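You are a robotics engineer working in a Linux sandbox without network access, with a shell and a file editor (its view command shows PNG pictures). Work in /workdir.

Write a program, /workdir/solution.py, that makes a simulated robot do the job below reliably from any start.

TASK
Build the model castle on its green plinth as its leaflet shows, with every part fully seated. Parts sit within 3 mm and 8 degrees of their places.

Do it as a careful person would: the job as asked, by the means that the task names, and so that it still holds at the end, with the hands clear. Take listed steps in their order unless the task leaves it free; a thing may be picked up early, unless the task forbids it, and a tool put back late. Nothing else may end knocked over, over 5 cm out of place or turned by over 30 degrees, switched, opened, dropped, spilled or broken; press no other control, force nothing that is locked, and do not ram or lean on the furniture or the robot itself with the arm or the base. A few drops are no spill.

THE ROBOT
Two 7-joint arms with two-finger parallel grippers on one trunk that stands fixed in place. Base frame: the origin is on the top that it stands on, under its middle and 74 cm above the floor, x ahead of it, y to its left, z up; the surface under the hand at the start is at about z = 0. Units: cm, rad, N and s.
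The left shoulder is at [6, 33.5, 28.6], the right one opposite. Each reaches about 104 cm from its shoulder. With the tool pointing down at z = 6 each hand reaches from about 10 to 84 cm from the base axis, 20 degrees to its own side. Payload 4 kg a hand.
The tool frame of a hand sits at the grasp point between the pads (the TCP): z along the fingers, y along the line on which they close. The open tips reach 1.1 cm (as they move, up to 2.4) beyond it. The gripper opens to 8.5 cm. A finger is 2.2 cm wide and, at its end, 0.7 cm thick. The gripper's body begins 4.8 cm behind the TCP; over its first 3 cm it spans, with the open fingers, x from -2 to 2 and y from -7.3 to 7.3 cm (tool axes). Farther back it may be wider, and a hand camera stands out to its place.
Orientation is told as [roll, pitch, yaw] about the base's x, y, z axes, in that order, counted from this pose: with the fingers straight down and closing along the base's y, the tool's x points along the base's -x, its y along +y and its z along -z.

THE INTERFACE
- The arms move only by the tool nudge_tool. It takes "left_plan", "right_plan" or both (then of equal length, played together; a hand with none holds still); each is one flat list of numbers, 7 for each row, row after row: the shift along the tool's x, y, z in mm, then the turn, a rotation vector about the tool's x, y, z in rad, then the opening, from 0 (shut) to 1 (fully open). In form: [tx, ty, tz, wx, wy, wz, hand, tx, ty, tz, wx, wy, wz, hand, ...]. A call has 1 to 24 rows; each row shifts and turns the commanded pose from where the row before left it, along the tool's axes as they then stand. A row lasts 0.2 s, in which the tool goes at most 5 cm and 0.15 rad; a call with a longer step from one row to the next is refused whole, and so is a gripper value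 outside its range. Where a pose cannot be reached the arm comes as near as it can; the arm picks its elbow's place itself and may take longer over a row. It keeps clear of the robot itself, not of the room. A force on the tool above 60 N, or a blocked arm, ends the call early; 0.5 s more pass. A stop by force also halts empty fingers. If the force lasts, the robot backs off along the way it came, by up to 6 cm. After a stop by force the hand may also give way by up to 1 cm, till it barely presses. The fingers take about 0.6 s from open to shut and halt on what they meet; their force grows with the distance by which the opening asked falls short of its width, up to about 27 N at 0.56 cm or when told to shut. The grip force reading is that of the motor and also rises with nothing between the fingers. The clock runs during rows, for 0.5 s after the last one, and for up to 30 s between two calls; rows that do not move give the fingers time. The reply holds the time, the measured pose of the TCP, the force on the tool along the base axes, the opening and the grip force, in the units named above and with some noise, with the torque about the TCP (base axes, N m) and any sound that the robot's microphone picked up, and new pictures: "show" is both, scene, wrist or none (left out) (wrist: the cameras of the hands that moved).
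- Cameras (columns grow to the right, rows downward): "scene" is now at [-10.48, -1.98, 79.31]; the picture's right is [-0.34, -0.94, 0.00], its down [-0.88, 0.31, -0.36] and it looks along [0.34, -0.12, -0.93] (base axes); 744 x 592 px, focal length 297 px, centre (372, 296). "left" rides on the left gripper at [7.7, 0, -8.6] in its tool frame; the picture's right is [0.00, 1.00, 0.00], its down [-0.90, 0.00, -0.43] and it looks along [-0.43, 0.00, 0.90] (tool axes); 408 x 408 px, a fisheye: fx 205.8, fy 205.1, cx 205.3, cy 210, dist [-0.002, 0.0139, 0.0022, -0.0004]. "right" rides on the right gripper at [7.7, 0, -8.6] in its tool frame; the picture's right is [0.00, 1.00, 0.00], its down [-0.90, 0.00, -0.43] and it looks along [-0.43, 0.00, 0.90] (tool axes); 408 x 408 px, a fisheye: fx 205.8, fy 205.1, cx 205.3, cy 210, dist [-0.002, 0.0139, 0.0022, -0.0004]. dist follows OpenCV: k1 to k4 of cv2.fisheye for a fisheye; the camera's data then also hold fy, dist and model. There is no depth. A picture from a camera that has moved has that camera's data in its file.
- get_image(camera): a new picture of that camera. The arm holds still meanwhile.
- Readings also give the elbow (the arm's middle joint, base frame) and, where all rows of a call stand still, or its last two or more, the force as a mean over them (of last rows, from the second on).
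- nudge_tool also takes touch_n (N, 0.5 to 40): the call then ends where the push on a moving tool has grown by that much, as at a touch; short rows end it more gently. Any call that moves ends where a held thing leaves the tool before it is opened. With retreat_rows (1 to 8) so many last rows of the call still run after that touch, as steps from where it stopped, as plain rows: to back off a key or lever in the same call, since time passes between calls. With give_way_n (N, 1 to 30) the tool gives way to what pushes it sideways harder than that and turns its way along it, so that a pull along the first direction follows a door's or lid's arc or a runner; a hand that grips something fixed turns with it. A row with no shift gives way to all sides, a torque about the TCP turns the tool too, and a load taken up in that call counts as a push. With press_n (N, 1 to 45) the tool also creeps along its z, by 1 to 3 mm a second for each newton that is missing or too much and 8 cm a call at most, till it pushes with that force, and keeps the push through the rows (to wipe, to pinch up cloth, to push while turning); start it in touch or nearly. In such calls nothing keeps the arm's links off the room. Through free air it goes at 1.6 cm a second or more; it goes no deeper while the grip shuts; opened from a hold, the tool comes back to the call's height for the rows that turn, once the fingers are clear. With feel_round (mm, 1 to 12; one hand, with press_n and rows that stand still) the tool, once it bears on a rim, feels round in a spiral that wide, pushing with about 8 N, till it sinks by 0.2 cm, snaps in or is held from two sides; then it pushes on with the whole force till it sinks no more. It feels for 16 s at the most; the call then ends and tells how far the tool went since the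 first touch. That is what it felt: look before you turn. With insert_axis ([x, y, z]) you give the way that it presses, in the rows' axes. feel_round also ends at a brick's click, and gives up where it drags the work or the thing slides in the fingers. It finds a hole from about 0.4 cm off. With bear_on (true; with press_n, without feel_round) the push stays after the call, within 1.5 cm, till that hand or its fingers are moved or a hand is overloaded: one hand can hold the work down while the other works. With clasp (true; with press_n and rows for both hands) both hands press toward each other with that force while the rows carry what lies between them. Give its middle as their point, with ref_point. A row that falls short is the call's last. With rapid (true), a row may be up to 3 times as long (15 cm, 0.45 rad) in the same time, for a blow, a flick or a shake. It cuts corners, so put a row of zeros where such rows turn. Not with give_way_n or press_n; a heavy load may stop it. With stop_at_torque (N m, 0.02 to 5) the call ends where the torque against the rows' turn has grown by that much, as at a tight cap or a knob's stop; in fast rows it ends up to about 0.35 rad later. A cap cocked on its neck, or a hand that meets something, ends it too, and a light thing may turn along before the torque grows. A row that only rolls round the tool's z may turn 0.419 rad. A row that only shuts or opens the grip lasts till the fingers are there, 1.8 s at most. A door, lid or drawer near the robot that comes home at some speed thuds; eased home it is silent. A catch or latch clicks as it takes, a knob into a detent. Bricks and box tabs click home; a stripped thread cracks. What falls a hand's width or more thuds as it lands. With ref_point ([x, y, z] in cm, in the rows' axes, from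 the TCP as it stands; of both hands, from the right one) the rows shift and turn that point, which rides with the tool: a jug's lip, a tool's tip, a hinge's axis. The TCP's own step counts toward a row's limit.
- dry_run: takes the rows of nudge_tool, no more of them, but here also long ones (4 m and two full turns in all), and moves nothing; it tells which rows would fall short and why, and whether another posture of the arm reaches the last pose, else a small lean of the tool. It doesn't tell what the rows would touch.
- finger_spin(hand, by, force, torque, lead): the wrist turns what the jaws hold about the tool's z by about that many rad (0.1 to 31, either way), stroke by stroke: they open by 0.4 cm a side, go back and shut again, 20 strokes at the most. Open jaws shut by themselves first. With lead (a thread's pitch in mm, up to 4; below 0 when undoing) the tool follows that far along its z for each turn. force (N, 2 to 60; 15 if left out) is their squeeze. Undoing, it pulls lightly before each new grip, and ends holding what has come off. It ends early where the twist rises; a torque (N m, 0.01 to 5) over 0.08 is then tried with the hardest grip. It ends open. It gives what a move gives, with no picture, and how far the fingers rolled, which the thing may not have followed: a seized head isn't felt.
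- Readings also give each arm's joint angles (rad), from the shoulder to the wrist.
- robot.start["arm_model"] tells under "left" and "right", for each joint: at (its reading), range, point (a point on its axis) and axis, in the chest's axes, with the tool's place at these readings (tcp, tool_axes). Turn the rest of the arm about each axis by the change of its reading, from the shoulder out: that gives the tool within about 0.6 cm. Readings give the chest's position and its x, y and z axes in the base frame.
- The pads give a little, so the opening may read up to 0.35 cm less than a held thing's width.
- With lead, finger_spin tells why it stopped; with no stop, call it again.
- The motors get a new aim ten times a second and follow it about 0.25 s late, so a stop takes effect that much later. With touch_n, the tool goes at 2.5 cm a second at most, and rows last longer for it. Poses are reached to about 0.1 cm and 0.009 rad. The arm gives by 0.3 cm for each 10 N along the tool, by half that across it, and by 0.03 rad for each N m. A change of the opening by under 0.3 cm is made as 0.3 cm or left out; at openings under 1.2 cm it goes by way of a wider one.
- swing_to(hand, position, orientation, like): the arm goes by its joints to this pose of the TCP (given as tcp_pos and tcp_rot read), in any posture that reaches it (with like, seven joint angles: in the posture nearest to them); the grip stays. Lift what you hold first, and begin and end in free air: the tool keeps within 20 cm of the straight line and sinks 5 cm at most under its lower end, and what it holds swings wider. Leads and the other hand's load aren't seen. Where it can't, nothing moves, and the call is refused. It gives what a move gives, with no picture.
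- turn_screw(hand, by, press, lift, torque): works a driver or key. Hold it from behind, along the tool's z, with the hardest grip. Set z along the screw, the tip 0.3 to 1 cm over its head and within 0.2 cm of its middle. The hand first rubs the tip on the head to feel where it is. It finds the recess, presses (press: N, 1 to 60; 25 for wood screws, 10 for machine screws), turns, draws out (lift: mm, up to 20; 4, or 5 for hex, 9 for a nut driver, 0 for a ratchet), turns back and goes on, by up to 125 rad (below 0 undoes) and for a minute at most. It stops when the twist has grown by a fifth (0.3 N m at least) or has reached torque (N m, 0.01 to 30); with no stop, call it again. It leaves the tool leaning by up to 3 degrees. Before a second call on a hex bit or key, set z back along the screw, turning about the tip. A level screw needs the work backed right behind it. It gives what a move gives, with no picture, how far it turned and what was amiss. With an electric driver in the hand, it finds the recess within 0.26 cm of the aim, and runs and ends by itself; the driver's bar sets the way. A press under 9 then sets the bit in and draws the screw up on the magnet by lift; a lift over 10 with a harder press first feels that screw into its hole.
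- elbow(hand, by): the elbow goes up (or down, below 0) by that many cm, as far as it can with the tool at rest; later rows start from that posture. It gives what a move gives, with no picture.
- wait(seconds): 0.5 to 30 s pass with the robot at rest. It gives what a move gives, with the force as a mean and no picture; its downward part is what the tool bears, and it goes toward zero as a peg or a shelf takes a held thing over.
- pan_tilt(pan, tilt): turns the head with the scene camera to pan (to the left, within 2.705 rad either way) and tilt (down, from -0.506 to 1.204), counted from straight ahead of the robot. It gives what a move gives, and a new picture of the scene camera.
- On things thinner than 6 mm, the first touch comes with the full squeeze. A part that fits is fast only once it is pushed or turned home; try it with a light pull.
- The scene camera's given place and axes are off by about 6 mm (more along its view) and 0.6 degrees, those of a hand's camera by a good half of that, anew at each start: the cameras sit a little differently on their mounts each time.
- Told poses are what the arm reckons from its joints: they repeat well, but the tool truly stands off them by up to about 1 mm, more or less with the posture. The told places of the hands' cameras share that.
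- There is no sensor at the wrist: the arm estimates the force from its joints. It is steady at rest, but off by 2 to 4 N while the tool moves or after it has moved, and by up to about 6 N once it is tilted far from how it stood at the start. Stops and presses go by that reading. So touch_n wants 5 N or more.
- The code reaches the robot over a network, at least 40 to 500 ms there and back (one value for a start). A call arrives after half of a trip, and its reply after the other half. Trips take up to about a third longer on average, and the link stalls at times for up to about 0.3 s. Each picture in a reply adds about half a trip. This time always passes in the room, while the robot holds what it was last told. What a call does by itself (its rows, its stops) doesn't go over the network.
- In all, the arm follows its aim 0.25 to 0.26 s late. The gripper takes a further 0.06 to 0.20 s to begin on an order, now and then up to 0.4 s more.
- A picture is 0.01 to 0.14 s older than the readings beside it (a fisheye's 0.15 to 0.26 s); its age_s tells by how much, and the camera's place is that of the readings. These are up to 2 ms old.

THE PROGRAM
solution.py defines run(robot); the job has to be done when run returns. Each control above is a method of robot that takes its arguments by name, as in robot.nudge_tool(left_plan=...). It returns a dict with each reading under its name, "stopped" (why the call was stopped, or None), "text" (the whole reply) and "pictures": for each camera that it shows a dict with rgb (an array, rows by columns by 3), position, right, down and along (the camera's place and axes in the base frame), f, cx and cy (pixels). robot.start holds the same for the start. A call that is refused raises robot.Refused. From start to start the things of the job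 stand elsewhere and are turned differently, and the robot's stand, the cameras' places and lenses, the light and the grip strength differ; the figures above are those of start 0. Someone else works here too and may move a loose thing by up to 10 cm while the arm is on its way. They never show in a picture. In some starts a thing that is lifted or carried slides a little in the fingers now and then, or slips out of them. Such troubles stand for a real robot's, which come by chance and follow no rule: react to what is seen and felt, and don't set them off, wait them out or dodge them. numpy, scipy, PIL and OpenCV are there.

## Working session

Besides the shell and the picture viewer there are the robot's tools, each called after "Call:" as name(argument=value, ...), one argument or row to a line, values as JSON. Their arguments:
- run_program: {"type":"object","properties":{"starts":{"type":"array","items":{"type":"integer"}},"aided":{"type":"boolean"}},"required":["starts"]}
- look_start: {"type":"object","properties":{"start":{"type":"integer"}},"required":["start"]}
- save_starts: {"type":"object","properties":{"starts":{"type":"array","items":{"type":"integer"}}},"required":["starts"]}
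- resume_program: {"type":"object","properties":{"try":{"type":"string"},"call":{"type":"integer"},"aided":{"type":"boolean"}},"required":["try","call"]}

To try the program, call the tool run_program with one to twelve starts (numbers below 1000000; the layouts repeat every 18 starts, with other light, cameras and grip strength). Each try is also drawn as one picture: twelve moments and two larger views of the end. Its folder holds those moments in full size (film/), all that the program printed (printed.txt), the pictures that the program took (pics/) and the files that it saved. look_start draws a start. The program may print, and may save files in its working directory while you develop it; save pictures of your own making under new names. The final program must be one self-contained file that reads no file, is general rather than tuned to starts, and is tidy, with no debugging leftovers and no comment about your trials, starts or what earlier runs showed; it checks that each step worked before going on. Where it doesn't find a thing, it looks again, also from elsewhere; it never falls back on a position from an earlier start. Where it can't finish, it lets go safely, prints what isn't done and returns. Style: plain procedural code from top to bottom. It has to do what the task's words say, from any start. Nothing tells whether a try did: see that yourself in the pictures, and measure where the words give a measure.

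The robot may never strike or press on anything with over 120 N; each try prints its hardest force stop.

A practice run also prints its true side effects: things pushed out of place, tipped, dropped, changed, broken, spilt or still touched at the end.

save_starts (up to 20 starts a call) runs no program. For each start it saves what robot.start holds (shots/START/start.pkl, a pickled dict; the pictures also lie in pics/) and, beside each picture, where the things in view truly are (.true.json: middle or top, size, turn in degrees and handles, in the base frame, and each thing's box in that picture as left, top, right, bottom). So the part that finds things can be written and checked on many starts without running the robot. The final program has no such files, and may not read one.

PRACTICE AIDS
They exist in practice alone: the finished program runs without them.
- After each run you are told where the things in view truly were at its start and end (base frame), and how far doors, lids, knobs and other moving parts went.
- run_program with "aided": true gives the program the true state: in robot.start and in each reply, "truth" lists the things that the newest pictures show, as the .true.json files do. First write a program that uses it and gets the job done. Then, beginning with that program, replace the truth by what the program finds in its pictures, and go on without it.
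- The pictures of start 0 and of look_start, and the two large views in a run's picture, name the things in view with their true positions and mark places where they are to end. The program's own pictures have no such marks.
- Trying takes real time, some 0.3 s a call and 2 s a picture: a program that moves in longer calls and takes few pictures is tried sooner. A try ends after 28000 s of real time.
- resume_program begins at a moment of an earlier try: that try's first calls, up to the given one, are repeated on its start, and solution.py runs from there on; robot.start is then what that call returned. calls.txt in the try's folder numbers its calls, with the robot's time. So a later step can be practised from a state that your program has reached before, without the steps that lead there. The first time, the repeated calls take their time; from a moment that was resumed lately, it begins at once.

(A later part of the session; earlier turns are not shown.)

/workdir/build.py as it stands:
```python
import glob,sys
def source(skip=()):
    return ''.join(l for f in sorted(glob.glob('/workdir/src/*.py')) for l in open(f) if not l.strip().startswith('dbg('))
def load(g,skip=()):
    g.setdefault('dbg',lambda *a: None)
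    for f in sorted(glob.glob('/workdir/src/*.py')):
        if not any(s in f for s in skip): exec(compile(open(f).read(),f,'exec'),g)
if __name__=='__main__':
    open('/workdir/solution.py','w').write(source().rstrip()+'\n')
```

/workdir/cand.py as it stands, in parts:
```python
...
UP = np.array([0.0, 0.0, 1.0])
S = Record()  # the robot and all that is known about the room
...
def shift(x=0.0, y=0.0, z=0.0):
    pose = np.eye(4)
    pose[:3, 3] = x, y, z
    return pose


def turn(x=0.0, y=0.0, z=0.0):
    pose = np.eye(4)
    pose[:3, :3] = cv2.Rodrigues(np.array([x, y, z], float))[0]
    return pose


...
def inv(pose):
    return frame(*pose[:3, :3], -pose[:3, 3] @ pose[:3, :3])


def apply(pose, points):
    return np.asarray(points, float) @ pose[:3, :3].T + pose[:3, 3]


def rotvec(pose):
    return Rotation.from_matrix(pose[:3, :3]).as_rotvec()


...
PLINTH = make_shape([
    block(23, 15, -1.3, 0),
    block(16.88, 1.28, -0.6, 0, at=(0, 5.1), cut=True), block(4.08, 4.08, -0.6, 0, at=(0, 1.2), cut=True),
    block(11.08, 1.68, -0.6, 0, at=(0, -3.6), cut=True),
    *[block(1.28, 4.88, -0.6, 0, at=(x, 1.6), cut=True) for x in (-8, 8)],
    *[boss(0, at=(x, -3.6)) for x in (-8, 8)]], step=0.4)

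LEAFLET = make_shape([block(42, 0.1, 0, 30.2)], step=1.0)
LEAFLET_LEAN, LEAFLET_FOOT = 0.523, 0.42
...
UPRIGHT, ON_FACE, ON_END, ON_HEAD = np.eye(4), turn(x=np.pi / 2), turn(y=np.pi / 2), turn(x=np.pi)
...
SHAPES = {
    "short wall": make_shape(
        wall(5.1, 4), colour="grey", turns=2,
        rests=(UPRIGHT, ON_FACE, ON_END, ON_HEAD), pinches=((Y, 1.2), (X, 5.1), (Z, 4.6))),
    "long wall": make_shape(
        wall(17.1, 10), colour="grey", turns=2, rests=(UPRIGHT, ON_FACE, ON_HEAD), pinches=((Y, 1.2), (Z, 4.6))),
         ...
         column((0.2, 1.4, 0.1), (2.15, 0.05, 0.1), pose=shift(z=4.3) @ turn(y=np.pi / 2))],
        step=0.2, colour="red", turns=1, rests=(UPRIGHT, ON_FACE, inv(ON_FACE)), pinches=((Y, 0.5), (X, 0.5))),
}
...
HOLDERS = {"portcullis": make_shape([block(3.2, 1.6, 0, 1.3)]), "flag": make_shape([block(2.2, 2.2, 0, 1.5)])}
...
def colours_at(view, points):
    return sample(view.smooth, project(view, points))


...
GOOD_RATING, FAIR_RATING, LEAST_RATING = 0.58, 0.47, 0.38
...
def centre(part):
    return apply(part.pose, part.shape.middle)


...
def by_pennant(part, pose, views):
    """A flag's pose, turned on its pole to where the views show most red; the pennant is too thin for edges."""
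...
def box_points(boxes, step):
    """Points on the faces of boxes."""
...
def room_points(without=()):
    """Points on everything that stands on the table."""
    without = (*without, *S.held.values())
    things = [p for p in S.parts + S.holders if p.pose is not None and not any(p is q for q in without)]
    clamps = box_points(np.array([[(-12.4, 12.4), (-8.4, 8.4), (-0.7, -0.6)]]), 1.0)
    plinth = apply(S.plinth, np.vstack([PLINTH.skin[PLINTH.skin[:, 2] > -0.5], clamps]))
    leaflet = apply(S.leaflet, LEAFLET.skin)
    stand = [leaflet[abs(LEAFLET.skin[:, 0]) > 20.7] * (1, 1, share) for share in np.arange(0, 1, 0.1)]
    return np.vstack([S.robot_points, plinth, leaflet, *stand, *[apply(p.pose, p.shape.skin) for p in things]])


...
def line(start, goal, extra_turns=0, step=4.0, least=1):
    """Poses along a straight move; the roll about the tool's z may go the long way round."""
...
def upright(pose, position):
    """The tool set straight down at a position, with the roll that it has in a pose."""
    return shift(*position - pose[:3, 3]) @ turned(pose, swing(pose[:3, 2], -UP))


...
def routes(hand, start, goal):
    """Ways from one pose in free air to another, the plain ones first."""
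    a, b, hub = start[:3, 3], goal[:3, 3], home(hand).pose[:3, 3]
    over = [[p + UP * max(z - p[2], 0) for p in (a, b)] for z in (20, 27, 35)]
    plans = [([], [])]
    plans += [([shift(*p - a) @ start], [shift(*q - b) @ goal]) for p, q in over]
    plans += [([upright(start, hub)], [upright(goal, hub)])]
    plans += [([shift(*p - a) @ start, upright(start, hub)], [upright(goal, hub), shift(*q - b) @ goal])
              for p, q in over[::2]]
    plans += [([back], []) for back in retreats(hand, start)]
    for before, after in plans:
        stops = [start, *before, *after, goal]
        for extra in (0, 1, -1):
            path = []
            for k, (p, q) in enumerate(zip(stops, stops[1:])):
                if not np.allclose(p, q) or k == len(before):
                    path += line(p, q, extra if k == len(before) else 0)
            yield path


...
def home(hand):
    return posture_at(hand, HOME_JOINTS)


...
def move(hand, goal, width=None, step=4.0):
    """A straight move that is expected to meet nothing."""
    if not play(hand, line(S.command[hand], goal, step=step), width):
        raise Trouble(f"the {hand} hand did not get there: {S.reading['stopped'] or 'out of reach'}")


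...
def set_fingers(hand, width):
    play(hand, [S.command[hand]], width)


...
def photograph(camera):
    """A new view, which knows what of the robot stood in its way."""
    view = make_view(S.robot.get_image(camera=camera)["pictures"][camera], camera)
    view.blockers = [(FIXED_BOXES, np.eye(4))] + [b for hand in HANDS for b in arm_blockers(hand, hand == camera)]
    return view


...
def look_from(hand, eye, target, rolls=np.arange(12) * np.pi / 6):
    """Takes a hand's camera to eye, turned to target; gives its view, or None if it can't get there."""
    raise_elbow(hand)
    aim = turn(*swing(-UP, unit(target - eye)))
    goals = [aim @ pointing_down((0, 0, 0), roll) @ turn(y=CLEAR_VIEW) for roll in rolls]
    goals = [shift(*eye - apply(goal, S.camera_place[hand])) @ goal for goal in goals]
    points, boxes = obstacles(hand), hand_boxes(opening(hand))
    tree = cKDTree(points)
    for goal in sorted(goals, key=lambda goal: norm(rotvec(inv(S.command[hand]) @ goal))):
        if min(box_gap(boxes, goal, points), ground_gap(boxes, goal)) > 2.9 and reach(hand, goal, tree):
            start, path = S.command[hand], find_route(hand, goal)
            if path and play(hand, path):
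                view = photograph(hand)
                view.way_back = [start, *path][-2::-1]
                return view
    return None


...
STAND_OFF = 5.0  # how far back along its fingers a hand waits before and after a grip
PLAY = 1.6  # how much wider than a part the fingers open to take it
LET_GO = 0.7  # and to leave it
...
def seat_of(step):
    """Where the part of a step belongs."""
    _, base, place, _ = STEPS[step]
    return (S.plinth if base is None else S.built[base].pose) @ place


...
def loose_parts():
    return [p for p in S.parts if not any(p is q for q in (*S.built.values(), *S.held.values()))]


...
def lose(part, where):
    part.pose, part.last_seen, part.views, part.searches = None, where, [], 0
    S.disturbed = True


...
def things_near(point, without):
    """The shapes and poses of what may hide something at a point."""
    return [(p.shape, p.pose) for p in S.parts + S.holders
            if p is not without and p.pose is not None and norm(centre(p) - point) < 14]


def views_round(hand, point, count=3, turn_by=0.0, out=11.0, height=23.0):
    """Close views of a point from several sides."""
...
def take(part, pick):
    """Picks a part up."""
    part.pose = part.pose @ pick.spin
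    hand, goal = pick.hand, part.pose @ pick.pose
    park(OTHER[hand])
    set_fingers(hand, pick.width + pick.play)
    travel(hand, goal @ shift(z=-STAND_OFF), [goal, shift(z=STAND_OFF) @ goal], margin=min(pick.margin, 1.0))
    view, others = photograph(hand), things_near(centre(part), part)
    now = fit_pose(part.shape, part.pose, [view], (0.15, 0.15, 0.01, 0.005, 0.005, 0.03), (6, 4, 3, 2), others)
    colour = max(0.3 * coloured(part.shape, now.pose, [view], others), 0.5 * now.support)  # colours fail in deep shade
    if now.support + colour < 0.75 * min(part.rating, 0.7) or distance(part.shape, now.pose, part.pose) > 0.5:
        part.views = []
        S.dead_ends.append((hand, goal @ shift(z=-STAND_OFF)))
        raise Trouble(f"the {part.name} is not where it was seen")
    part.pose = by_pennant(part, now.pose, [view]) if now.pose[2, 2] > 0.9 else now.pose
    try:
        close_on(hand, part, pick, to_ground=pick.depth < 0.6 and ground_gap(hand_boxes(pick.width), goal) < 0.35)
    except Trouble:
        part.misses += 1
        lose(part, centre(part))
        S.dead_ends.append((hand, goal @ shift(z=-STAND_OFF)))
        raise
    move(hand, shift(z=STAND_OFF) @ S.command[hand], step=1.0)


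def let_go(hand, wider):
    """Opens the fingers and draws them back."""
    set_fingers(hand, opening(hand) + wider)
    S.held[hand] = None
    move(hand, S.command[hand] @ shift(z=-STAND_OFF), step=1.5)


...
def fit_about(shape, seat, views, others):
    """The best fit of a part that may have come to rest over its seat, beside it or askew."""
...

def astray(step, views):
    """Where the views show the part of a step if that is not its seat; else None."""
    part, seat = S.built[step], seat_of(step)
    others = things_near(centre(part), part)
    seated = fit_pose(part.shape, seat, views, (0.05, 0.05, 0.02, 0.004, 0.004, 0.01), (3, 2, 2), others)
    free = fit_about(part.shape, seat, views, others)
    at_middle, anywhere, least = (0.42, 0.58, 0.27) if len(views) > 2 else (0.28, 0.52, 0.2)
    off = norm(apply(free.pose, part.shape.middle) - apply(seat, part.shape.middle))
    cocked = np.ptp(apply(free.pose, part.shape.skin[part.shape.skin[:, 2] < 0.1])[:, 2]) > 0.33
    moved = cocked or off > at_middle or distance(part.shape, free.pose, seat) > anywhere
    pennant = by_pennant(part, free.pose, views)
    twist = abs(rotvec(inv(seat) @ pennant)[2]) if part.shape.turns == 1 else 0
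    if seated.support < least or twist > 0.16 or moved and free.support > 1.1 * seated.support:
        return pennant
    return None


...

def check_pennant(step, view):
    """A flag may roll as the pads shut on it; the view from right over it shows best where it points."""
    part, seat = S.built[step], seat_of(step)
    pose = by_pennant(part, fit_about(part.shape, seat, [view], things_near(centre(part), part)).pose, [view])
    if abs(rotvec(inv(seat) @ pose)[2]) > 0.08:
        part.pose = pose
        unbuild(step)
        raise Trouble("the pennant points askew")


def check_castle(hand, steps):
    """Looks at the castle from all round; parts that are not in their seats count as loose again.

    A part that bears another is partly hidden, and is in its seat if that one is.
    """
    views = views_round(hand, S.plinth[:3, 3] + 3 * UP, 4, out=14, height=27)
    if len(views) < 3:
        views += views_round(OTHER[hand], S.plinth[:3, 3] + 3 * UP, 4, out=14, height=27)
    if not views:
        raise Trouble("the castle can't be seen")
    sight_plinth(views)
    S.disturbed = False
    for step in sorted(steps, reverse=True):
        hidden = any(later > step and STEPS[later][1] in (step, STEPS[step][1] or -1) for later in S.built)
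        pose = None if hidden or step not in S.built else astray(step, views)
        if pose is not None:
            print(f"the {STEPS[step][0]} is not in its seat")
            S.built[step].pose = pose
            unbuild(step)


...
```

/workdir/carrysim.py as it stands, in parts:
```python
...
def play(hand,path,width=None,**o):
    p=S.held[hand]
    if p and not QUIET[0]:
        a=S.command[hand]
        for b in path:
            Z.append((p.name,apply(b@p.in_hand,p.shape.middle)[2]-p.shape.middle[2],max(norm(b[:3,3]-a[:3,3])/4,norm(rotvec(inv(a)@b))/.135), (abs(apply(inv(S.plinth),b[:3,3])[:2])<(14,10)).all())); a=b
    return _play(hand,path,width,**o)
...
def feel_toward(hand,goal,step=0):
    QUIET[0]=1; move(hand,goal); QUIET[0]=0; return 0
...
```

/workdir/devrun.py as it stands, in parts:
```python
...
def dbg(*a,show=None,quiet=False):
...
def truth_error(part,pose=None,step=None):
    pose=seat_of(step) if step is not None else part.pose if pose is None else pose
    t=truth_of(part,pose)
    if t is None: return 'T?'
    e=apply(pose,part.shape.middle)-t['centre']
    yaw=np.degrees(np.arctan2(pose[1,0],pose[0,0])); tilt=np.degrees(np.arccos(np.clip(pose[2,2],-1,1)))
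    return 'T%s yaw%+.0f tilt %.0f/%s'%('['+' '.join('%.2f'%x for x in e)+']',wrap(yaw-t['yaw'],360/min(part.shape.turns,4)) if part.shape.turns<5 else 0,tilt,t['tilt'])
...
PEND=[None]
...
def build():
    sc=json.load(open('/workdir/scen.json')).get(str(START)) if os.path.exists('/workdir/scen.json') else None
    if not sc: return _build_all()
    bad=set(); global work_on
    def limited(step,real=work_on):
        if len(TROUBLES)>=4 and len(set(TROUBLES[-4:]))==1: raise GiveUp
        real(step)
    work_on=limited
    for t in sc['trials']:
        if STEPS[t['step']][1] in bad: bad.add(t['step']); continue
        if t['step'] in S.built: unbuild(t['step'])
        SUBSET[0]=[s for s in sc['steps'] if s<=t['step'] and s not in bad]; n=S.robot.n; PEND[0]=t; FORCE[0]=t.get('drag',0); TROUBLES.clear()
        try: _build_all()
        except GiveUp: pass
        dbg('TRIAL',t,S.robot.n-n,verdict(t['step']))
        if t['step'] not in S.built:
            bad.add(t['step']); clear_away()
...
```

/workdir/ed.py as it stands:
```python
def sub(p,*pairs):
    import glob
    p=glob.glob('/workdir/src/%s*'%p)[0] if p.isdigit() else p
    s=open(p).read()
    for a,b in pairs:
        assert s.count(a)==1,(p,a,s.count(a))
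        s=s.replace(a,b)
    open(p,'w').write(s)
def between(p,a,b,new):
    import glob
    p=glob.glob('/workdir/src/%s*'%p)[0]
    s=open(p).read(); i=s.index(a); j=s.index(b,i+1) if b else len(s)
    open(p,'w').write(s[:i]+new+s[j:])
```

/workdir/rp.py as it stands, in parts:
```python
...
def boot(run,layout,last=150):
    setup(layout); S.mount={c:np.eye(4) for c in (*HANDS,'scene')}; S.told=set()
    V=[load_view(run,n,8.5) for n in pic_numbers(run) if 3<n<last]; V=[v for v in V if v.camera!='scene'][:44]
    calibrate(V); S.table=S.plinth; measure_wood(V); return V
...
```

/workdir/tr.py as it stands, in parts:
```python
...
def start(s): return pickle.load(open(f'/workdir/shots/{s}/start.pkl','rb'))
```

```bash
cd /workdir && cat ed.py && python3 - <<'E'
from ed import *
sub('10',('pinches=((Y, 0.5), (X, 0.5))),','pinches=((Y, 0.5), (X, 0.5), (Z, 5.3))),'))
E
python3 - <<'E'
from plantest import *
G=SHAPES['flag'].grips; print(len(G),Counter((g.width,g.depth) for g in G)); print([round(g.cost,2) for g in G if g.width>5][::10])
E
timeout 500 python3 t46.py flag 16 30
```

```text
def sub(p,*pairs):
    import glob
    p=glob.glob('/workdir/src/%s*'%p)[0] if p.isdigit() else p
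    s=open(p).read()
    for a,b in pairs:
        assert s.count(a)==1,(p,a,s.count(a))
        s=s.replace(a,b)
    open(p,'w').write(s)
def between(p,a,b,new):
    import glob
    p=glob.glob('/workdir/src/%s*'%p)[0]
    s=open(p).read(); i=s.index(a); j=s.index(b,i+1) if b else len(s)
    open(p,'w').write(s[:i]+new+s[j:])
2030 Counter({(0.5, 2.3): 274, (0.5, 3.1): 274, (0.5, 1.6): 258, (0.5, 1.1): 152, (5.3, 2.3): 144, (5.3, 3.1): 144, (5.3, 1.6): 144, (5.3, 1.1): 144, (5.3, 0.75): 144, (5.3, 0.5): 144, (0.5, 0.75): 96, (0.5, 0.5): 84, (0.5, 0.22): 28})
[np.float64(0.82), np.float64(0.82), np.float64(0.82), np.float64(0.82), np.float64(0.82), np.float64(0.82), np.float64(0.82), np.float64(0.82), np.float64(0.82), np.float64(0.82), np.float64(0.85), np.float64(0.85), np.float64(0.85), np.float64(0.85), np.float64(0.85), np.float64(0.89), np.float64(0.89), np.float64(0.89), np.float64(0.89), np.float64(0.89), np.float64(0.96), np.float64(0.96), np.float64(0.96), np.float64(0.96), np.float64(0.96), np.float64(0.96), np.float64(0.96), np.float64(0.96), np.float64(0.96), np.float64(0.96), np.float64(0.96), np.float64(0.96), np.float64(0.96), np.float64(0.96), np.float64(0.96), np.float64(0.96), np.float64(0.96), np.float64(0.96), np.float64(0.96), np.float64(0.96), np.float64(0.96), np.float64(0.96), np.float64(0.96), np.float64(0.96), np.float64(0.99), np.float64(0.99), np.float64(0.99), np.float64(0.99), np.float64(0.99), np.float64(0.99), np.float64(0.99), np.float64(0.99), np.float64(0.99), np.float64(1.03), np.float64(1.03), np.float64(1.03), np.float64(1.03), np.float64(1.03), np.float64(1.03), np.float64(1.03), np.float64(1.03), np.float64(1.03), np.float64(1.03), np.float64(1.06), np.float64(1.06), np.float64(1.06), np.float64(1.06), np.float64(1.06), np.float64(1.1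), np.float64(1.1), np.float64(1.1), np.float64(1.1), np.float64(1.1), np.float64(1.1), np.float64(1.1), np.float64(1.1), np.float64(1.1), np.float64(1.2), np.float64(1.2), np.float64(1.2), np.float64(1.2), np.float64(1.2), np.float64(1.2), np.float64(1.2), np.float64(1.2), np.float64(1.2), np.float64(1.2)]
  u 2.3 v -1.8 yaw 125 gap -7.3 NONE
  u 6.1 v 2.1 yaw 263 gap -6.9 NONE
  u 6.8 v 3.4 yaw 2 gap -5.4 NONE
  u -6.2 v 4.4 yaw 72 gap -5.7 NONE
  u -14.2 v 4.6 yaw 108 gap 0.7 drag
  u 5.6 v -0.7 yaw 224 gap -7.1 NONE
  u 6.9 v -0.1 yaw 23 gap -5.7 NONE
  u -7.4 v 3.6 yaw 329 gap -5.9 NONE
  u 12.7 v -6.3 yaw 86 gap 0.2 NONE
  u -0.7 v 10.7 yaw 311 gap 0.4 drag
flag [(('near', 'NONE'), 1), (('near', 'drag'), 2), (('off', 'hand over tight'), 14), (('off', 'lay aside tight'), 6), (('on', 'NONE'), 7)] 177s
```

```bash
cd /workdir && cat > t50.py <<'E'
from rp import *
from PIL import Image
run='036_start304'; V=boot(run,16)
u,v=np.meshgrid(np.arange(-14,14,.035),np.arange(10,-10,-.035)); P=apply(S.plinth,np.dstack([u,v,0*u-.7]))
acc=[]
for w in V[:6]:
    acc.append(colours_at(w,P))
im=np.median(acc,0).astype(np.uint8).copy()
for uu in range(-13,14): cv2.line(im,(int((uu+14)/.035),0),(int((uu+14)/.035),12 if uu%5 else 30),(0,0,255))
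for vv in range(-9,10): cv2.line(im,(0,int((10-vv)/.035)),(12 if vv%5 else 30,int((10-vv)/.035)),(0,0,255))
Image.fromarray(im).save('v/ov.png')
E
python3 t50.py
```

```text
(no output)
```

View /workdir/v/ov.png

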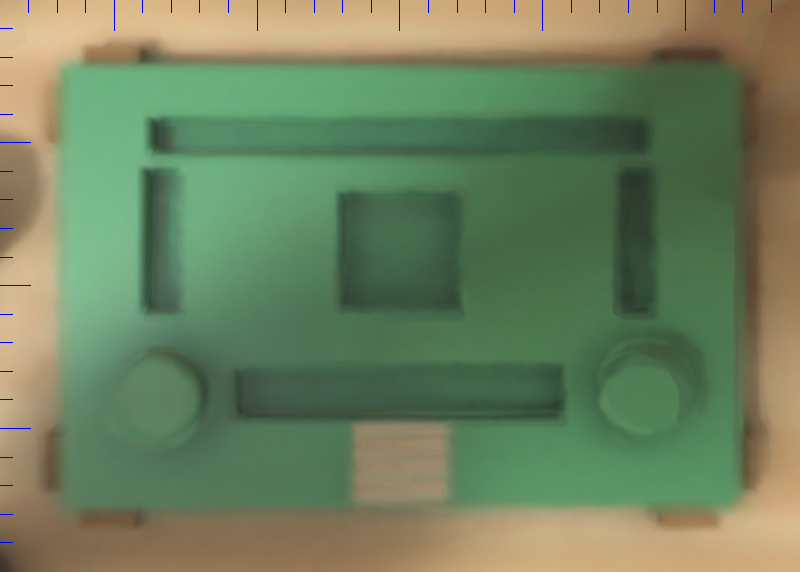

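```bash
cd /workdir && python3 - <<'E'
from ed import *
sub('40',
("""    clamps = box_points(np.array([[(-12.4, 12.4), (-8.4, 8.4), (-0.7, -0.6)]]), 1.0)
    plinth = apply(S.plinth, np.vstack([PLINTH.skin[PLINTH.skin[:, 2] > -0.5], clamps]))
""","""    clamps = box_points(np.array([[(8.9, 11.1), (7.5, 8.4), (-0.7, -0.6)], [(11.5, 12.4), (4.9, 7.1), (-0.7, -0.6)]]), 0.6)
    clamps = [clamps * (x, y, 1) for x, y in product((1, -1), repeat=2)]
    plinth = apply(S.plinth, np.vstack([PLINTH.skin[PLINTH.skin[:, 2] > -0.5], *clamps]))
"""),
('''    """Ways from one pose in free air to another, the plain ones first."""
    a, b, hub = start[:3, 3], goal[:3, 3], home(hand).pose[:3, 3]
    over = [[p + UP * max(z - p[2], 0) for p in (a, b)] for z in (20, 27, 35)]
    plans = [([], [])]
    plans += [([shift(*p - a) @ start], [shift(*q - b) @ goal]) for p, q in over]
    plans += [([upright(start, hub)], [upright(goal, hub)])]
    plans += [([shift(*p - a) @ start, upright(start, hub)], [upright(goal, hub), shift(*q - b) @ goal])
              for p, q in over[::2]]
''','''    """Ways from one pose in free air to another, the plain ones first; a load is kept low where there is room."""
    a, b, hub = start[:3, 3], goal[:3, 3], home(hand).pose[:3, 3]

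    def lifted(pose, height):
        return shift(z=max(height - pose[2, 3], 0)) @ pose

    def rising_late(height, share):
        short = shift(*(a - b)[:2] * share) @ goal
        return [lifted(start, height)], [shift(z=min(max(a[2], height) - b[2], 0)) @ short, lifted(short, height)]

    plans = [([], [])]
    if S.held[hand]:
        low = [rising_late(height, share) for height in (0, a[2] + 4) for share in (0.3, 0.55, 0.8)]
        plans = low[:2] + plans + low[2:]
    plans += [([lifted(start, z)], [lifted(goal, z)]) for z in (20, 27, 35)]
    plans += [([upright(start, hub)], [upright(goal, hub)])]
    plans += [([lifted(start, z), upright(start, hub)], [upright(goal, hub), lifted(goal, z)]) for z in (20, 35)]
'''))
sub('70',
('''        part.misses += 1
        lose(part, centre(part))
''','''        part.misses += 1
        for other in loose_parts():  # after a second miss, one doubtful part may have been taken for another
            doubtful = other.pose is not None and other.rating < GOOD_RATING and other.name not in HOLDERS
            if other is part or doubtful and part.misses > 1:
                lose(other, centre(other))
'''),
('''    view = photograph(hand)
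    if part.name == "flag":
        check_pennant(step, view)
    if height''','''    view = point_pennant(hand, step) if part.name == "flag" else photograph(hand)
    if height'''),
('''    if seated.support < least or twist > 0.16 or moved and free.support > 1.1 * seated.support:
''','''    if seated.support < least or twist > 0.16 or moved and free.support > clearly * seated.support:
'''),
('''def astray(step, views):
    """Where the views show the part of a step if that is not its seat; else None."""''',
'''def astray(step, views, clearly=1.1):
    """Where the views show the part of a step if that fits them clearly better than its seat; else None."""'''),
('''        pose = None if hidden or step not in S.built else astray(step, views)
        if pose is not None:
''','''        if hidden or step not in S.built or astray(step, views) is None:
            continue
        closer = views_round(hand, centre(S.built[step]), 4, turn_by=0.8, height=25)
        pose = astray(step, views + closer, clearly=1.2)
        if pose is not None:
'''))
between('70','def check_pennant','def check_castle','''def point_pennant(hand, step):
    """Turns a flag that has rolled between the pads till it points right; gives the last view from over it."""
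    part, seat, left_at = S.built[step], seat_of(step), S.command[hand] @ shift(z=STAND_OFF)
    view = photograph(hand)
    for _ in range(4):
        pose = by_pennant(part, fit_about(part.shape, seat, [view], things_near(centre(part), part)).pose, [view])
        twist = rotvec(inv(seat) @ pose)[2]
        dbg('pennant', np.degrees(twist), truth_error(part, None, step))
        if abs(twist) < 0.07 or abs(twist) > 0.38:
            break
        askew = seat @ turn(z=twist) @ inv(seat) @ left_at
        move(hand, askew @ shift(z=-STAND_OFF), width=part.grip.width + PLAY)
        if feel_toward(hand, askew, step=0.45) < 0.35:
            set_fingers(hand, 0)
            play(hand, line(S.command[hand], left_at, least=3))
        let_go(hand, LET_GO)
        view = photograph(hand)
    return view


''')
E
python3 lint.py; (python3 carrysim.py 2 4 5 7 > o1 2>&1 &) ; timeout 560 python3 carrysim.py 8 13 15 17 > o2 2>&1; sleep 15; cat o1 o2 | cut -c1-900
```

```text
2479 lines
unused var evidence level
247 121 step=0.2, colour="red", turns=1, rests=(UPRIGHT, ON_FACE, in
1001 123 clamps = box_points(np.array([[(8.9, 11.1), (7.5, 8.4), (-0.
2 | built | 15 | rows 414 | >9: 250 >14: 105 >19: 12 castle 141 | 57s | HOME keep l {'ik': 48} | HOME roof r {'path': 8, 'ik': 39, 'links': 1}
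4 | built | 15 | rows 319 | >9: 214 >14: 146 >19: 44 castle 107 | 61s
5 | built | 15 | rows 452 | >9: 262 >14: 166 >19: 40 castle 137 | 89s | HOME short wall r {'ik': 38, 'path': 8, 'links': 1, 'swivel0.8': 1}
turret: the right hand did not get there: no way
7 | built | 15 | rows 492 | >9: 384 >14: 252 >19: 63 castle 218 | 100s | HOME battlement r {'ik': 35, 'path': 3, 'swivel0.9': 4, 'swivel1.0': 2, 'links': 4}
8 | built | 15 | rows 500 | >9: 361 >14: 206 >19: 129 castle 167 | 149s | HOME tower foot r {'path': 19, 'ik': 27, 'links': 2} | HOME roof l {'ik': 48}
13 | built | 15 | rows 419 | >9: 273 >14: 152 >19: 37 castle 144 | 84s
15 | built | 15 | rows 450 | >9: 221 >14: 112 >19: 30 castle 169 | 119s | HOME tower foot l {'ik': 35, 'swivel1.0': 6, 'swivel0.9': 3, 'swivel0.8': 1, 'swivel0.7': 1, 'links': 1, 'path': 1} | HOME tower foot r {'ik': 43, 'path': 4, 'swivel0.8': 1} | HOME turret r {'path': 8, 'ik': 39, 'links': 1}
17 | built | 15 | rows 339 | >9: 209 >14: 151 >19: 81 castle 130 | 56s
```

```bash
cd /workdir && python3 - <<'E'
from ed import *
sub('40',
('''        return [lifted(start, height)], [shift(z=min(max(a[2], height) - b[2], 0)) @ short, lifted(short, height)]

    plans = [([], [])]
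    if S.held[hand]:
        low = [rising_late(height, share) for height in (0, a[2] + 4) for share in (0.3, 0.55, 0.8)]
        plans = low[:2] + plans + low[2:]
''','''        return [lifted(start, height)], [shift(z=height - b[2]) @ short, short]

    plans = [([], [])]
    if S.held[hand]:
        low = [rising_late(z, share) for z in (a[2], a[2] + 4) if z < b[2] - 2 for share in (0.3, 0.55, 0.8)]
        plans = low[:2] + plans + low[2:] + [([lifted(start, a[2] + 4)], [lifted(goal, a[2] + 4)])]
'''),
("""    clamps = box_points(np.array([[(8.9, 11.1), (7.5, 8.4), (-0.7, -0.6)], [(11.5, 12.4), (4.9, 7.1), (-0.7, -0.6)]]), 0.6)
    clamps = [clamps * (x, y, 1) for x, y in product((1, -1), repeat=2)]
""","""    clamps = [box_points(PLINTH_CLAMPS, 0.6) * (x, y, 1) for x, y in product((1, -1), repeat=2)]
"""))
sub('10',
("""LEAFLET = make_shape""","""PLINTH_CLAMPS = np.array([[(8.9, 11.1), (7.5, 8.4), (-0.7, -0.6)], [(11.5, 12.4), (4.9, 7.1), (-0.7, -0.6)]])

LEAFLET = make_shape"""),
("""step=0.2, colour="red", turns=1, rests=(UPRIGHT, ON_FACE, inv(ON_FACE)), pinches=((Y, 0.5), (X, 0.5), (Z, 5.3))),""",
"""step=0.2, colour="red", turns=1,
        rests=(UPRIGHT, ON_FACE, inv(ON_FACE)), pinches=((Y, 0.5), (X, 0.5), (Z, 5.3))),"""),
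("step=0.4)\n\nPLINTH_CL","step=0.4)\nPLINTH_CL"))
E
python3 lint.py; grep -n "t19\|def why" t19.py | head -3; (timeout 500 python3 t46.py flag 16 30 > o1 2>&1 &) ; timeout 500 python3 t46.py portcullis 16 30 > o2 2>&1; sleep 20; cat o1 o2 | cut -c1-400
```

```text
2480 lines
unused var evidence level
5:def why(hand,goal,then=(),margin=1.5,sag=SAG):
  u 2.3 v -1.8 yaw 125 gap -7.3 NONE
  u 6.1 v 2.1 yaw 263 gap -6.9 NONE
  u 6.8 v 3.4 yaw 2 gap -5.4 NONE
  u -6.2 v 4.4 yaw 72 gap -5.7 NONE
  u 5.6 v -0.7 yaw 224 gap -7.1 NONE
  u 6.9 v -0.1 yaw 23 gap -5.7 NONE
  u -7.4 v 3.6 yaw 329 gap -5.9 NONE
flag [(('near', 'hand over tight'), 1), (('near', 'lay aside tight'), 2), (('off', 'hand over tight'), 14), (('off', 'lay aside tight'), 6), (('on', 'NONE'), 7)] 133s
  u -14.3 v -8.3 yaw 265 gap 0.4 drag
portcullis [(('near', 'drag'), 1), (('near', 'hand over'), 2), (('near', 'hand over tight'), 5), (('near', 'place'), 3), (('off', 'hand over'), 7), (('off', 'hand over tight'), 4), (('off', 'place'), 6), (('on', 'hand over'), 1), (('on', 'place'), 1)] 175s
```

```bash
cd /workdir && cat >> devrun.py <<'E'
_insert,_grips_for=insert,grips_for; TRIAL=[None]
def insert(hand,part,step,spin):
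    t=PEND[0]
    if t and 'twist' in t and t['step']==step: PEND[0]=None; spin=spin@turn(z=t['twist']); dbg('INJECT twist')
    return _insert(hand,part,step,spin)
def grips_for(part):
    G=_grips_for(part); t=TRIAL[0]
    if t and t.get('ends') and part.name=='flag' and part.pose[2,2]<.5: return [g for g in G if g.width>5]
    return G
_close_on2=close_on
def close_on(hand,part,grip,to_ground=False):
    _close_on2(hand,part,grip,to_ground)
    if TRIAL[0] and part.name=='flag' and grip.width>5: TRIAL[0]=None
E
sed -i "s/PEND\[0\]=t; FORCE/PEND[0]=TRIAL[0]=t; FORCE/" devrun.py && python3 - <<'E'
import json,numpy as np
r=np.random.default_rng(5); S={}
for s in (40,43,52): S[s]={'steps':list(range(15)),'trials':[{'step':k,'drop':round(float(r.uniform(.1,.75)),2)} for k in range(15)]}
S[45]={'steps':[3,13,14],'trials':[{'step':3},{'step':13},{'step':14,'twist':.2},{'step':14,'twist':-.14},{'step':14,'drop':.1,'via':[22,0],'ends':1},{'step':14,'twist':.12},{'step':14,'drop':.1,'via':[-20,5],'ends':1}]}
S[49]={'steps':[3,13,14],'trials':[{'step':3},{'step':13},{'step':14,'drop':.5,'ends':1},{'step':14,'twist':-.2},{'step':14,'twist':.14},{'step':14,'drop':.1,'via':[17,8],'ends':1}]}
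json.dump(S,open('scen.json','w'))
E
cp devsol.py solution.py; cat solution.py; python3 -c "import devrun"
```

```text
import sys; sys.path.insert(0,'/workdir')
from devrun import run
```

Call:
run_program(
  starts=[40,43,52,45,49,325],
  aided=true,
)

```text
start 40: the simulator could not run this start; take another

start 43: the program ran to its end; ended at 5162 s after 2051 calls; force stops 0; side effects: castle keep was dropped, not set down; castle turret0 was dropped, not set down; picture: runs/037_start43/film.png
truly, at the start (base frame, cm): long castle wall middle [36.5, -10.0, 3.2], turned -90.0 degrees; short castle wall middle [15.7, -10.1, 3.2], turned -121.0 degrees; short castle wall middle [19.2, -30.1, 0.6], turned 4.0 degrees; castle gate middle [36.0, 33.0, 4.2], turned -90.0 degrees; portcullis middle [27.5, -8.5, 4.6], turned -90.0 degrees; gatehouse top middle [17.2, 50.5, 2.3], turned 116.0 degrees; grey tower foot middle [10.7, 15.0, 2.6], turned -87.0 degrees; white turret middle [4.4, 6.3, 2.2], turned -135.0 degrees; blue turret roof middle [42.6, 38.6, 3.0], turned -101.0 degrees; grey tower foot middle [27.1, 27.3, 3.1], turned 81.0 degrees; white turret middle [31.8, 47.6, 3.1], turned -48.0 degrees; blue turret roof middle [23.5, 50.6, 2.8], turned 85.0 degrees; castle keep middle [40.2, -32.4, 2.0], turned 176.0 degrees; keep battlement middle [45.5, -19.5, 2.0], turned -152.0 degrees; red flag middle [36.5, -23.5, 3.5], turned -90.0 degrees; castle leaflet middle [57.2, 7.9, 13.3], turned -87.0 degrees
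truly, at the end (base frame, cm): long castle wall middle [30.6, 11.6, 3.9], turned 90.0 degrees; short castle wall middle [27.2, 3.6, 3.9], turned 0.0 degrees; short castle wall middle [33.5, 31.6, 3.2], turned 0.0 degrees; castle gate middle [21.9, 11.6, 4.9], turned 90.0 degrees; portcullis middle [21.9, 11.6, 5.3], turned 90.0 degrees; gatehouse top middle [21.9, 11.5, 8.4], turned -89.0 degrees; grey tower foot middle [21.8, 19.6, 4.4], turned 67.0 degrees; white turret middle [22.0, 3.5, 8.0], turned 112.0 degrees; blue turret roof middle [21.8, 19.7, 11.5], turned 4.0 degrees; grey tower foot middle [21.9, 3.5, 4.4], turned 93.0 degrees; white turret middle [21.8, 19.6, 8.0], turned 102.0 degrees; blue turret roof middle [27.9, 17.4, 3.5], turned 111.0 degrees; castle keep middle [26.7, 11.6, 5.7], turned 1.0 degrees; keep battlement middle [46.1, -20.1, 1.9], turned -155.0 degrees
short wall: the short wall has slipped out of the right hand
long wall: the long wall has slipped out of the right hand
keep: the keep has slipped out of the right hand
keep: the keep has slid in the right hand
gate: the gate has slipped out of the left hand
portcullis: the portcullis has slipped out of the left hand
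gatehouse top: the gatehouse top has slipped out of the left hand
tower foot: the tower foot has slipped out of the right hand
turret: the right hand did not get there: no way
turret: the turret has slipped out of the right hand
turret: the turret has slipped out of the left hand
roof: the roof has slipped out of the left hand
the short wall is not in its seat
Not done: short wall, battlement
built 11 calls 2051 real 6067

start 52: the program ran to its end; ended at 3877 s after 1571 calls; force stops 0; side effects: none; picture: runs/037_start52/film.png
truly, at the start (base frame, cm): long castle wall middle [46.5, 0.5, 3.2], turned 110.0 degrees; short castle wall middle [14.4, -12.4, 0.6], turned -69.0 degrees; short castle wall middle [25.8, -34.9, 3.2], turned 156.0 degrees; castle gate middle [41.0, 23.0, 4.2], turned -90.0 degrees; portcullis middle [32.5, -18.5, 4.6], turned -90.0 degrees; gatehouse top middle [21.1, 38.3, 2.5], turned 99.0 degrees; grey tower foot middle [19.3, 17.5, 3.1], turned -47.0 degrees; white turret middle [38.3, 37.9, 3.1], turned 51.0 degrees; blue turret roof middle [50.9, 27.8, 2.6], turned 148.0 degrees; grey tower foot middle [31.5, 19.5, 3.1], turned -90.0 degrees; white turret middle [25.3, 28.7, 3.1], turned -98.0 degrees; blue turret roof middle [47.0, 36.4, 3.0], turned -116.0 degrees; castle keep middle [44.4, -24.8, 5.0], turned 3.0 degrees; keep battlement middle [34.7, -32.2, 2.3], turned 88.0 degrees; red flag middle [41.5, -33.5, 3.5], turned -90.0 degrees; castle leaflet middle [61.5, 1.5, 13.3], turned -90.0 degrees
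truly, at the end (base frame, cm): long castle wall middle [35.7, 1.5, 3.9], turned 90.0 degrees; short castle wall middle [32.2, -6.5, 3.9], turned 180.0 degrees; short castle wall middle [32.2, 9.5, 3.9], turned 0.0 degrees; castle gate middle [27.0, 1.5, 4.9], turned -90.0 degrees; portcullis middle [26.9, 1.6, 5.3], turned 90.0 degrees; gatehouse top middle [27.0, 1.5, 8.4], turned 90.0 degrees; grey tower foot middle [27.0, -6.6, 4.4], turned -10.0 degrees; white turret middle [27.0, -6.5, 8.0], turned -105.0 degrees; blue turret roof middle [26.9, -6.5, 11.5], turned 90.0 degrees; grey tower foot middle [27.0, 9.5, 4.4], turned 147.0 degrees; white turret middle [27.0, 9.5, 8.0], turned 106.0 degrees; blue turret roof middle [27.1, 9.5, 11.5], turned 76.0 degrees; castle keep middle [31.7, 1.5, 5.7], turned -90.0 degrees; keep battlement middle [31.7, 1.5, 10.4], turned -90.0 degrees; red flag middle [34.2, -12.5, 1.4], turned -53.0 degrees
short wall: the short wall has slipped out of the left hand
long wall: the long wall has slipped out of the left hand
the long wall is not in its seat
keep: the keep has slipped out of the right hand
gate: the gate has slipped out of the left hand
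portcullis: the portcullis has slipped out of the right hand
gatehouse top: the gatehouse top has slipped out of the right hand
tower foot: the tower foot has slipped out of the left hand
tower foot: the tower foot has slipped out of the right hand
turret: the turret has slipped out of the right hand
turret: the turret has slipped out of the left hand
roof: the roof has slipped out of the left hand
battlement: the battlement has slipped out of the right hand
battlement: the battlement is not where it was seen
flag: the flag has slipped out of the right hand
flag: the flag can't be reached
Not done: flag
built 14 calls 1571 real 3936

start 45: the program ran to its end; ended at 1829 s after 720 calls; force stops 0; side effects: none; picture: runs/037_start45/film.png
truly, at the start (base frame, cm): long castle wall middle [42.2, 6.9, 3.2], turned 79.0 degrees; short castle wall middle [13.3, -1.2, 3.2], turned -13.0 degrees; short castle wall middle [18.9, -34.6, 0.6], turned -165.0 degrees; castle gate middle [36.0, 28.0, 4.2], turned -90.0 degrees; portcullis middle [27.5, -13.5, 4.6], turned -90.0 degrees; gatehouse top middle [32.9, 43.9, 2.5], turned -15.0 degrees; grey tower foot middle [22.8, 43.5, 3.1], turned -2.0 degrees; white turret middle [17.1, 35.0, 3.1], turned -166.0 degrees; blue turret roof middle [43.4, 33.1, 3.0], turned 133.0 degrees; grey tower foot middle [40.5, 19.3, 3.1], turned 173.0 degrees; white turret middle [13.2, 6.7, 3.1], turned 141.0 degrees; blue turret roof middle [13.1, 43.7, 2.8], turned 154.0 degrees; castle keep middle [14.6, -22.2, 5.0], turned -19.0 degrees; keep battlement middle [45.2, -19.6, 2.0], turned 64.0 degrees; red flag middle [36.5, -28.6, 3.5], turned -90.0 degrees; castle leaflet middle [57.0, 6.4, 13.3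], turned -92.0 degrees
truly, at the end (base frame, cm): long castle wall middle [42.2, 6.9, 3.2], turned 79.0 degrees; short castle wall middle [13.3, -1.2, 3.2], turned -13.0 degrees; short castle wall middle [18.9, -34.6, 0.6], turned -165.0 degrees; castle gate middle [36.0, 28.0, 4.2], turned -90.0 degrees; portcullis middle [27.5, -13.5, 4.6], turned -90.0 degrees; gatehouse top middle [32.9, 43.9, 2.5], turned -15.0 degrees; grey tower foot middle [22.8, 43.5, 3.1], turned -2.0 degrees; white turret middle [17.1, 35.0, 3.1], turned -166.0 degrees; blue turret roof middle [43.4, 33.1, 3.0], turned 133.0 degrees; grey tower foot middle [40.5, 19.3, 3.1], turned 173.0 degrees; white turret middle [13.2, 6.7, 3.1], turned 141.0 degrees; blue turret roof middle [13.1, 43.8, 2.8], turned 155.0 degrees; castle keep middle [26.7, 6.5, 5.7], turned 0.0 degrees; keep battlement middle [26.7, 6.5, 10.4], turned -90.0 degrees; red flag middle [26.7, 5.4, 12.9], turned -90.0 degrees
flag: the flag has slipped out of the right hand
flag: the left hand did not get hold of the flag
The castle is built.
built 3 calls 720 real 2052

start 49: the program ran to its end; ended at 1807 s after 698 calls; force stops 0; side effects: none; picture: runs/037_start49/film.png
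truly, at the start (base frame, cm): long castle wall middle [46.3, -9.7, 3.2], turned 86.0 degrees; short castle wall middle [45.1, -22.7, 3.2], turned -114.0 degrees; short castle wall middle [37.1, -17.7, 3.2], turned 127.0 degrees; castle gate middle [41.0, 33.0, 4.2], turned -90.0 degrees; portcullis middle [32.5, -8.5, 4.6], turned -90.0 degrees; gatehouse top middle [47.2, 36.5, 2.5], turned 26.0 degrees; grey tower foot middle [16.2, 11.9, 2.7], turned -111.0 degrees; white turret middle [19.9, 30.7, 3.1], turned 39.0 degrees; blue turret roof middle [25.5, 49.4, 3.0], turned -23.0 degrees; grey tower foot middle [45.0, 11.3, 3.1], turned -11.0 degrees; white turret middle [31.5, 37.5, 3.1], turned -90.0 degrees; blue turret roof middle [33.7, 44.4, 3.0], turned 17.0 degrees; castle keep middle [25.9, -32.2, 2.0], turned -25.0 degrees; keep battlement middle [18.9, -26.5, 2.0], turned 156.0 degrees; red flag middle [41.5, -23.5, 3.5], turned -90.0 degrees; castle leaflet middle [61.4, 9.8, 13.3], turned -87.0 degrees
truly, at the end (base frame, cm): long castle wall middle [46.3, -9.7, 3.2], turned 86.0 degrees; short castle wall middle [45.1, -22.7, 3.2], turned -114.0 degrees; short castle wall middle [37.1, -17.7, 3.2], turned 127.0 degrees; castle gate middle [41.0, 33.0, 4.2], turned -90.0 degrees; portcullis middle [32.5, -8.5, 4.6], turned -90.0 degrees; gatehouse top middle [47.2, 36.5, 2.5], turned 26.0 degrees; grey tower foot middle [16.2, 11.9, 2.7], turned -112.0 degrees; white turret middle [19.9, 30.7, 3.1], turned 39.0 degrees; blue turret roof middle [25.5, 49.4, 3.0], turned -23.0 degrees; grey tower foot middle [45.0, 11.3, 3.1], turned -11.0 degrees; white turret middle [31.5, 37.5, 3.1], turned -90.0 degrees; blue turret roof middle [33.7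, 44.4, 3.0], turned 17.0 degrees; castle keep middle [31.7, 11.5, 5.7], turned 0.0 degrees; keep battlement middle [31.6, 11.5, 10.4], turned -180.0 degrees; red flag middle [40.3, -4.7, 1.1], turned -177.0 degrees
flag: the flag has slipped out of the right hand
flag: the flag has slipped out of the left hand
Not done: flag
built 2 calls 698 real 2548

start 325: the program ran to its end; ended at 1377 s after 603 calls; force stops 0; side effects: none; picture: runs/037_start325/film.png
truly, at the start (base frame, cm): long castle wall middle [41.5, -25.0, 3.2], turned -90.0 degrees; short castle wall middle [19.9, -11.3, 3.2], turned -64.0 degrees; short castle wall middle [30.7, -30.3, 3.2], turned -52.0 degrees; castle gate middle [41.0, 18.0, 4.2], turned -90.0 degrees; portcullis middle [32.5, -23.5, 4.6], turned -90.0 degrees; gatehouse top middle [42.6, 33.4, 2.5], turned 17.0 degrees; grey tower foot middle [16.7, -2.6, 2.8], turned 152.0 degrees; white turret middle [15.5, 6.0, 2.6], turned -100.0 degrees; blue turret roof middle [35.4, 22.3, 3.0], turned 73.0 degrees; grey tower foot middle [45.2, 3.6, 3.1], turned 47.0 degrees; white turret middle [56.7, 26.5, 2.2], turned 121.0 degrees; blue turret roof middle [26.2, 35.6, 2.8], turned 149.0 degrees; castle keep middle [21.5, -30.1, 5.0], turned 12.0 degrees; keep battlement middle [32.1, -40.7, 2.3], turned 98.0 degrees; red flag middle [41.5, -38.5, 3.5], turned -90.0 degrees; castle leaflet middle [61.7, -5.8, 13.3], turned -88.0 degrees
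truly, at the end (base frame, cm): long castle wall middle [35.6, -3.4, 3.9], turned 90.0 degrees; short castle wall middle [32.1, -11.5, 3.9], turned -180.0 degrees; short castle wall middle [32.1, 4.5, 3.9], turned 180.0 degrees; castle gate middle [27.0, -3.4, 4.9], turned -90.0 degrees; portcullis middle [27.0, -3.4, 5.3], turned 90.0 degrees; gatehouse top middle [27.0, -3.5, 8.4], turned -90.0 degrees; grey tower foot middle [26.9, -11.5, 4.4], turned 62.0 degrees; white turret middle [26.9, -11.5, 8.0], turned 176.0 degrees; blue turret roof middle [27.1, 4.6, 11.5], turned -17.0 degrees; grey tower foot middle [27.0, 4.5, 4.4], turned -46.0 degrees; white turret middle [27.0, 4.5, 8.0], turned 141.0 degrees; blue turret roof middle [26.9, -11.5, 11.5], turned -86.0 degrees; castle keep middle [31.7, -3.5, 5.7], turned 90.0 degrees; keep battlement middle [31.8, -3.4, 10.4], turned 90.0 degrees; red flag middle [31.7, -4.5, 12.9], turned -94.0 degrees
tower foot: the tower foot is not where it was seen
The castle is built.
built 15 calls 603 real 1340
```

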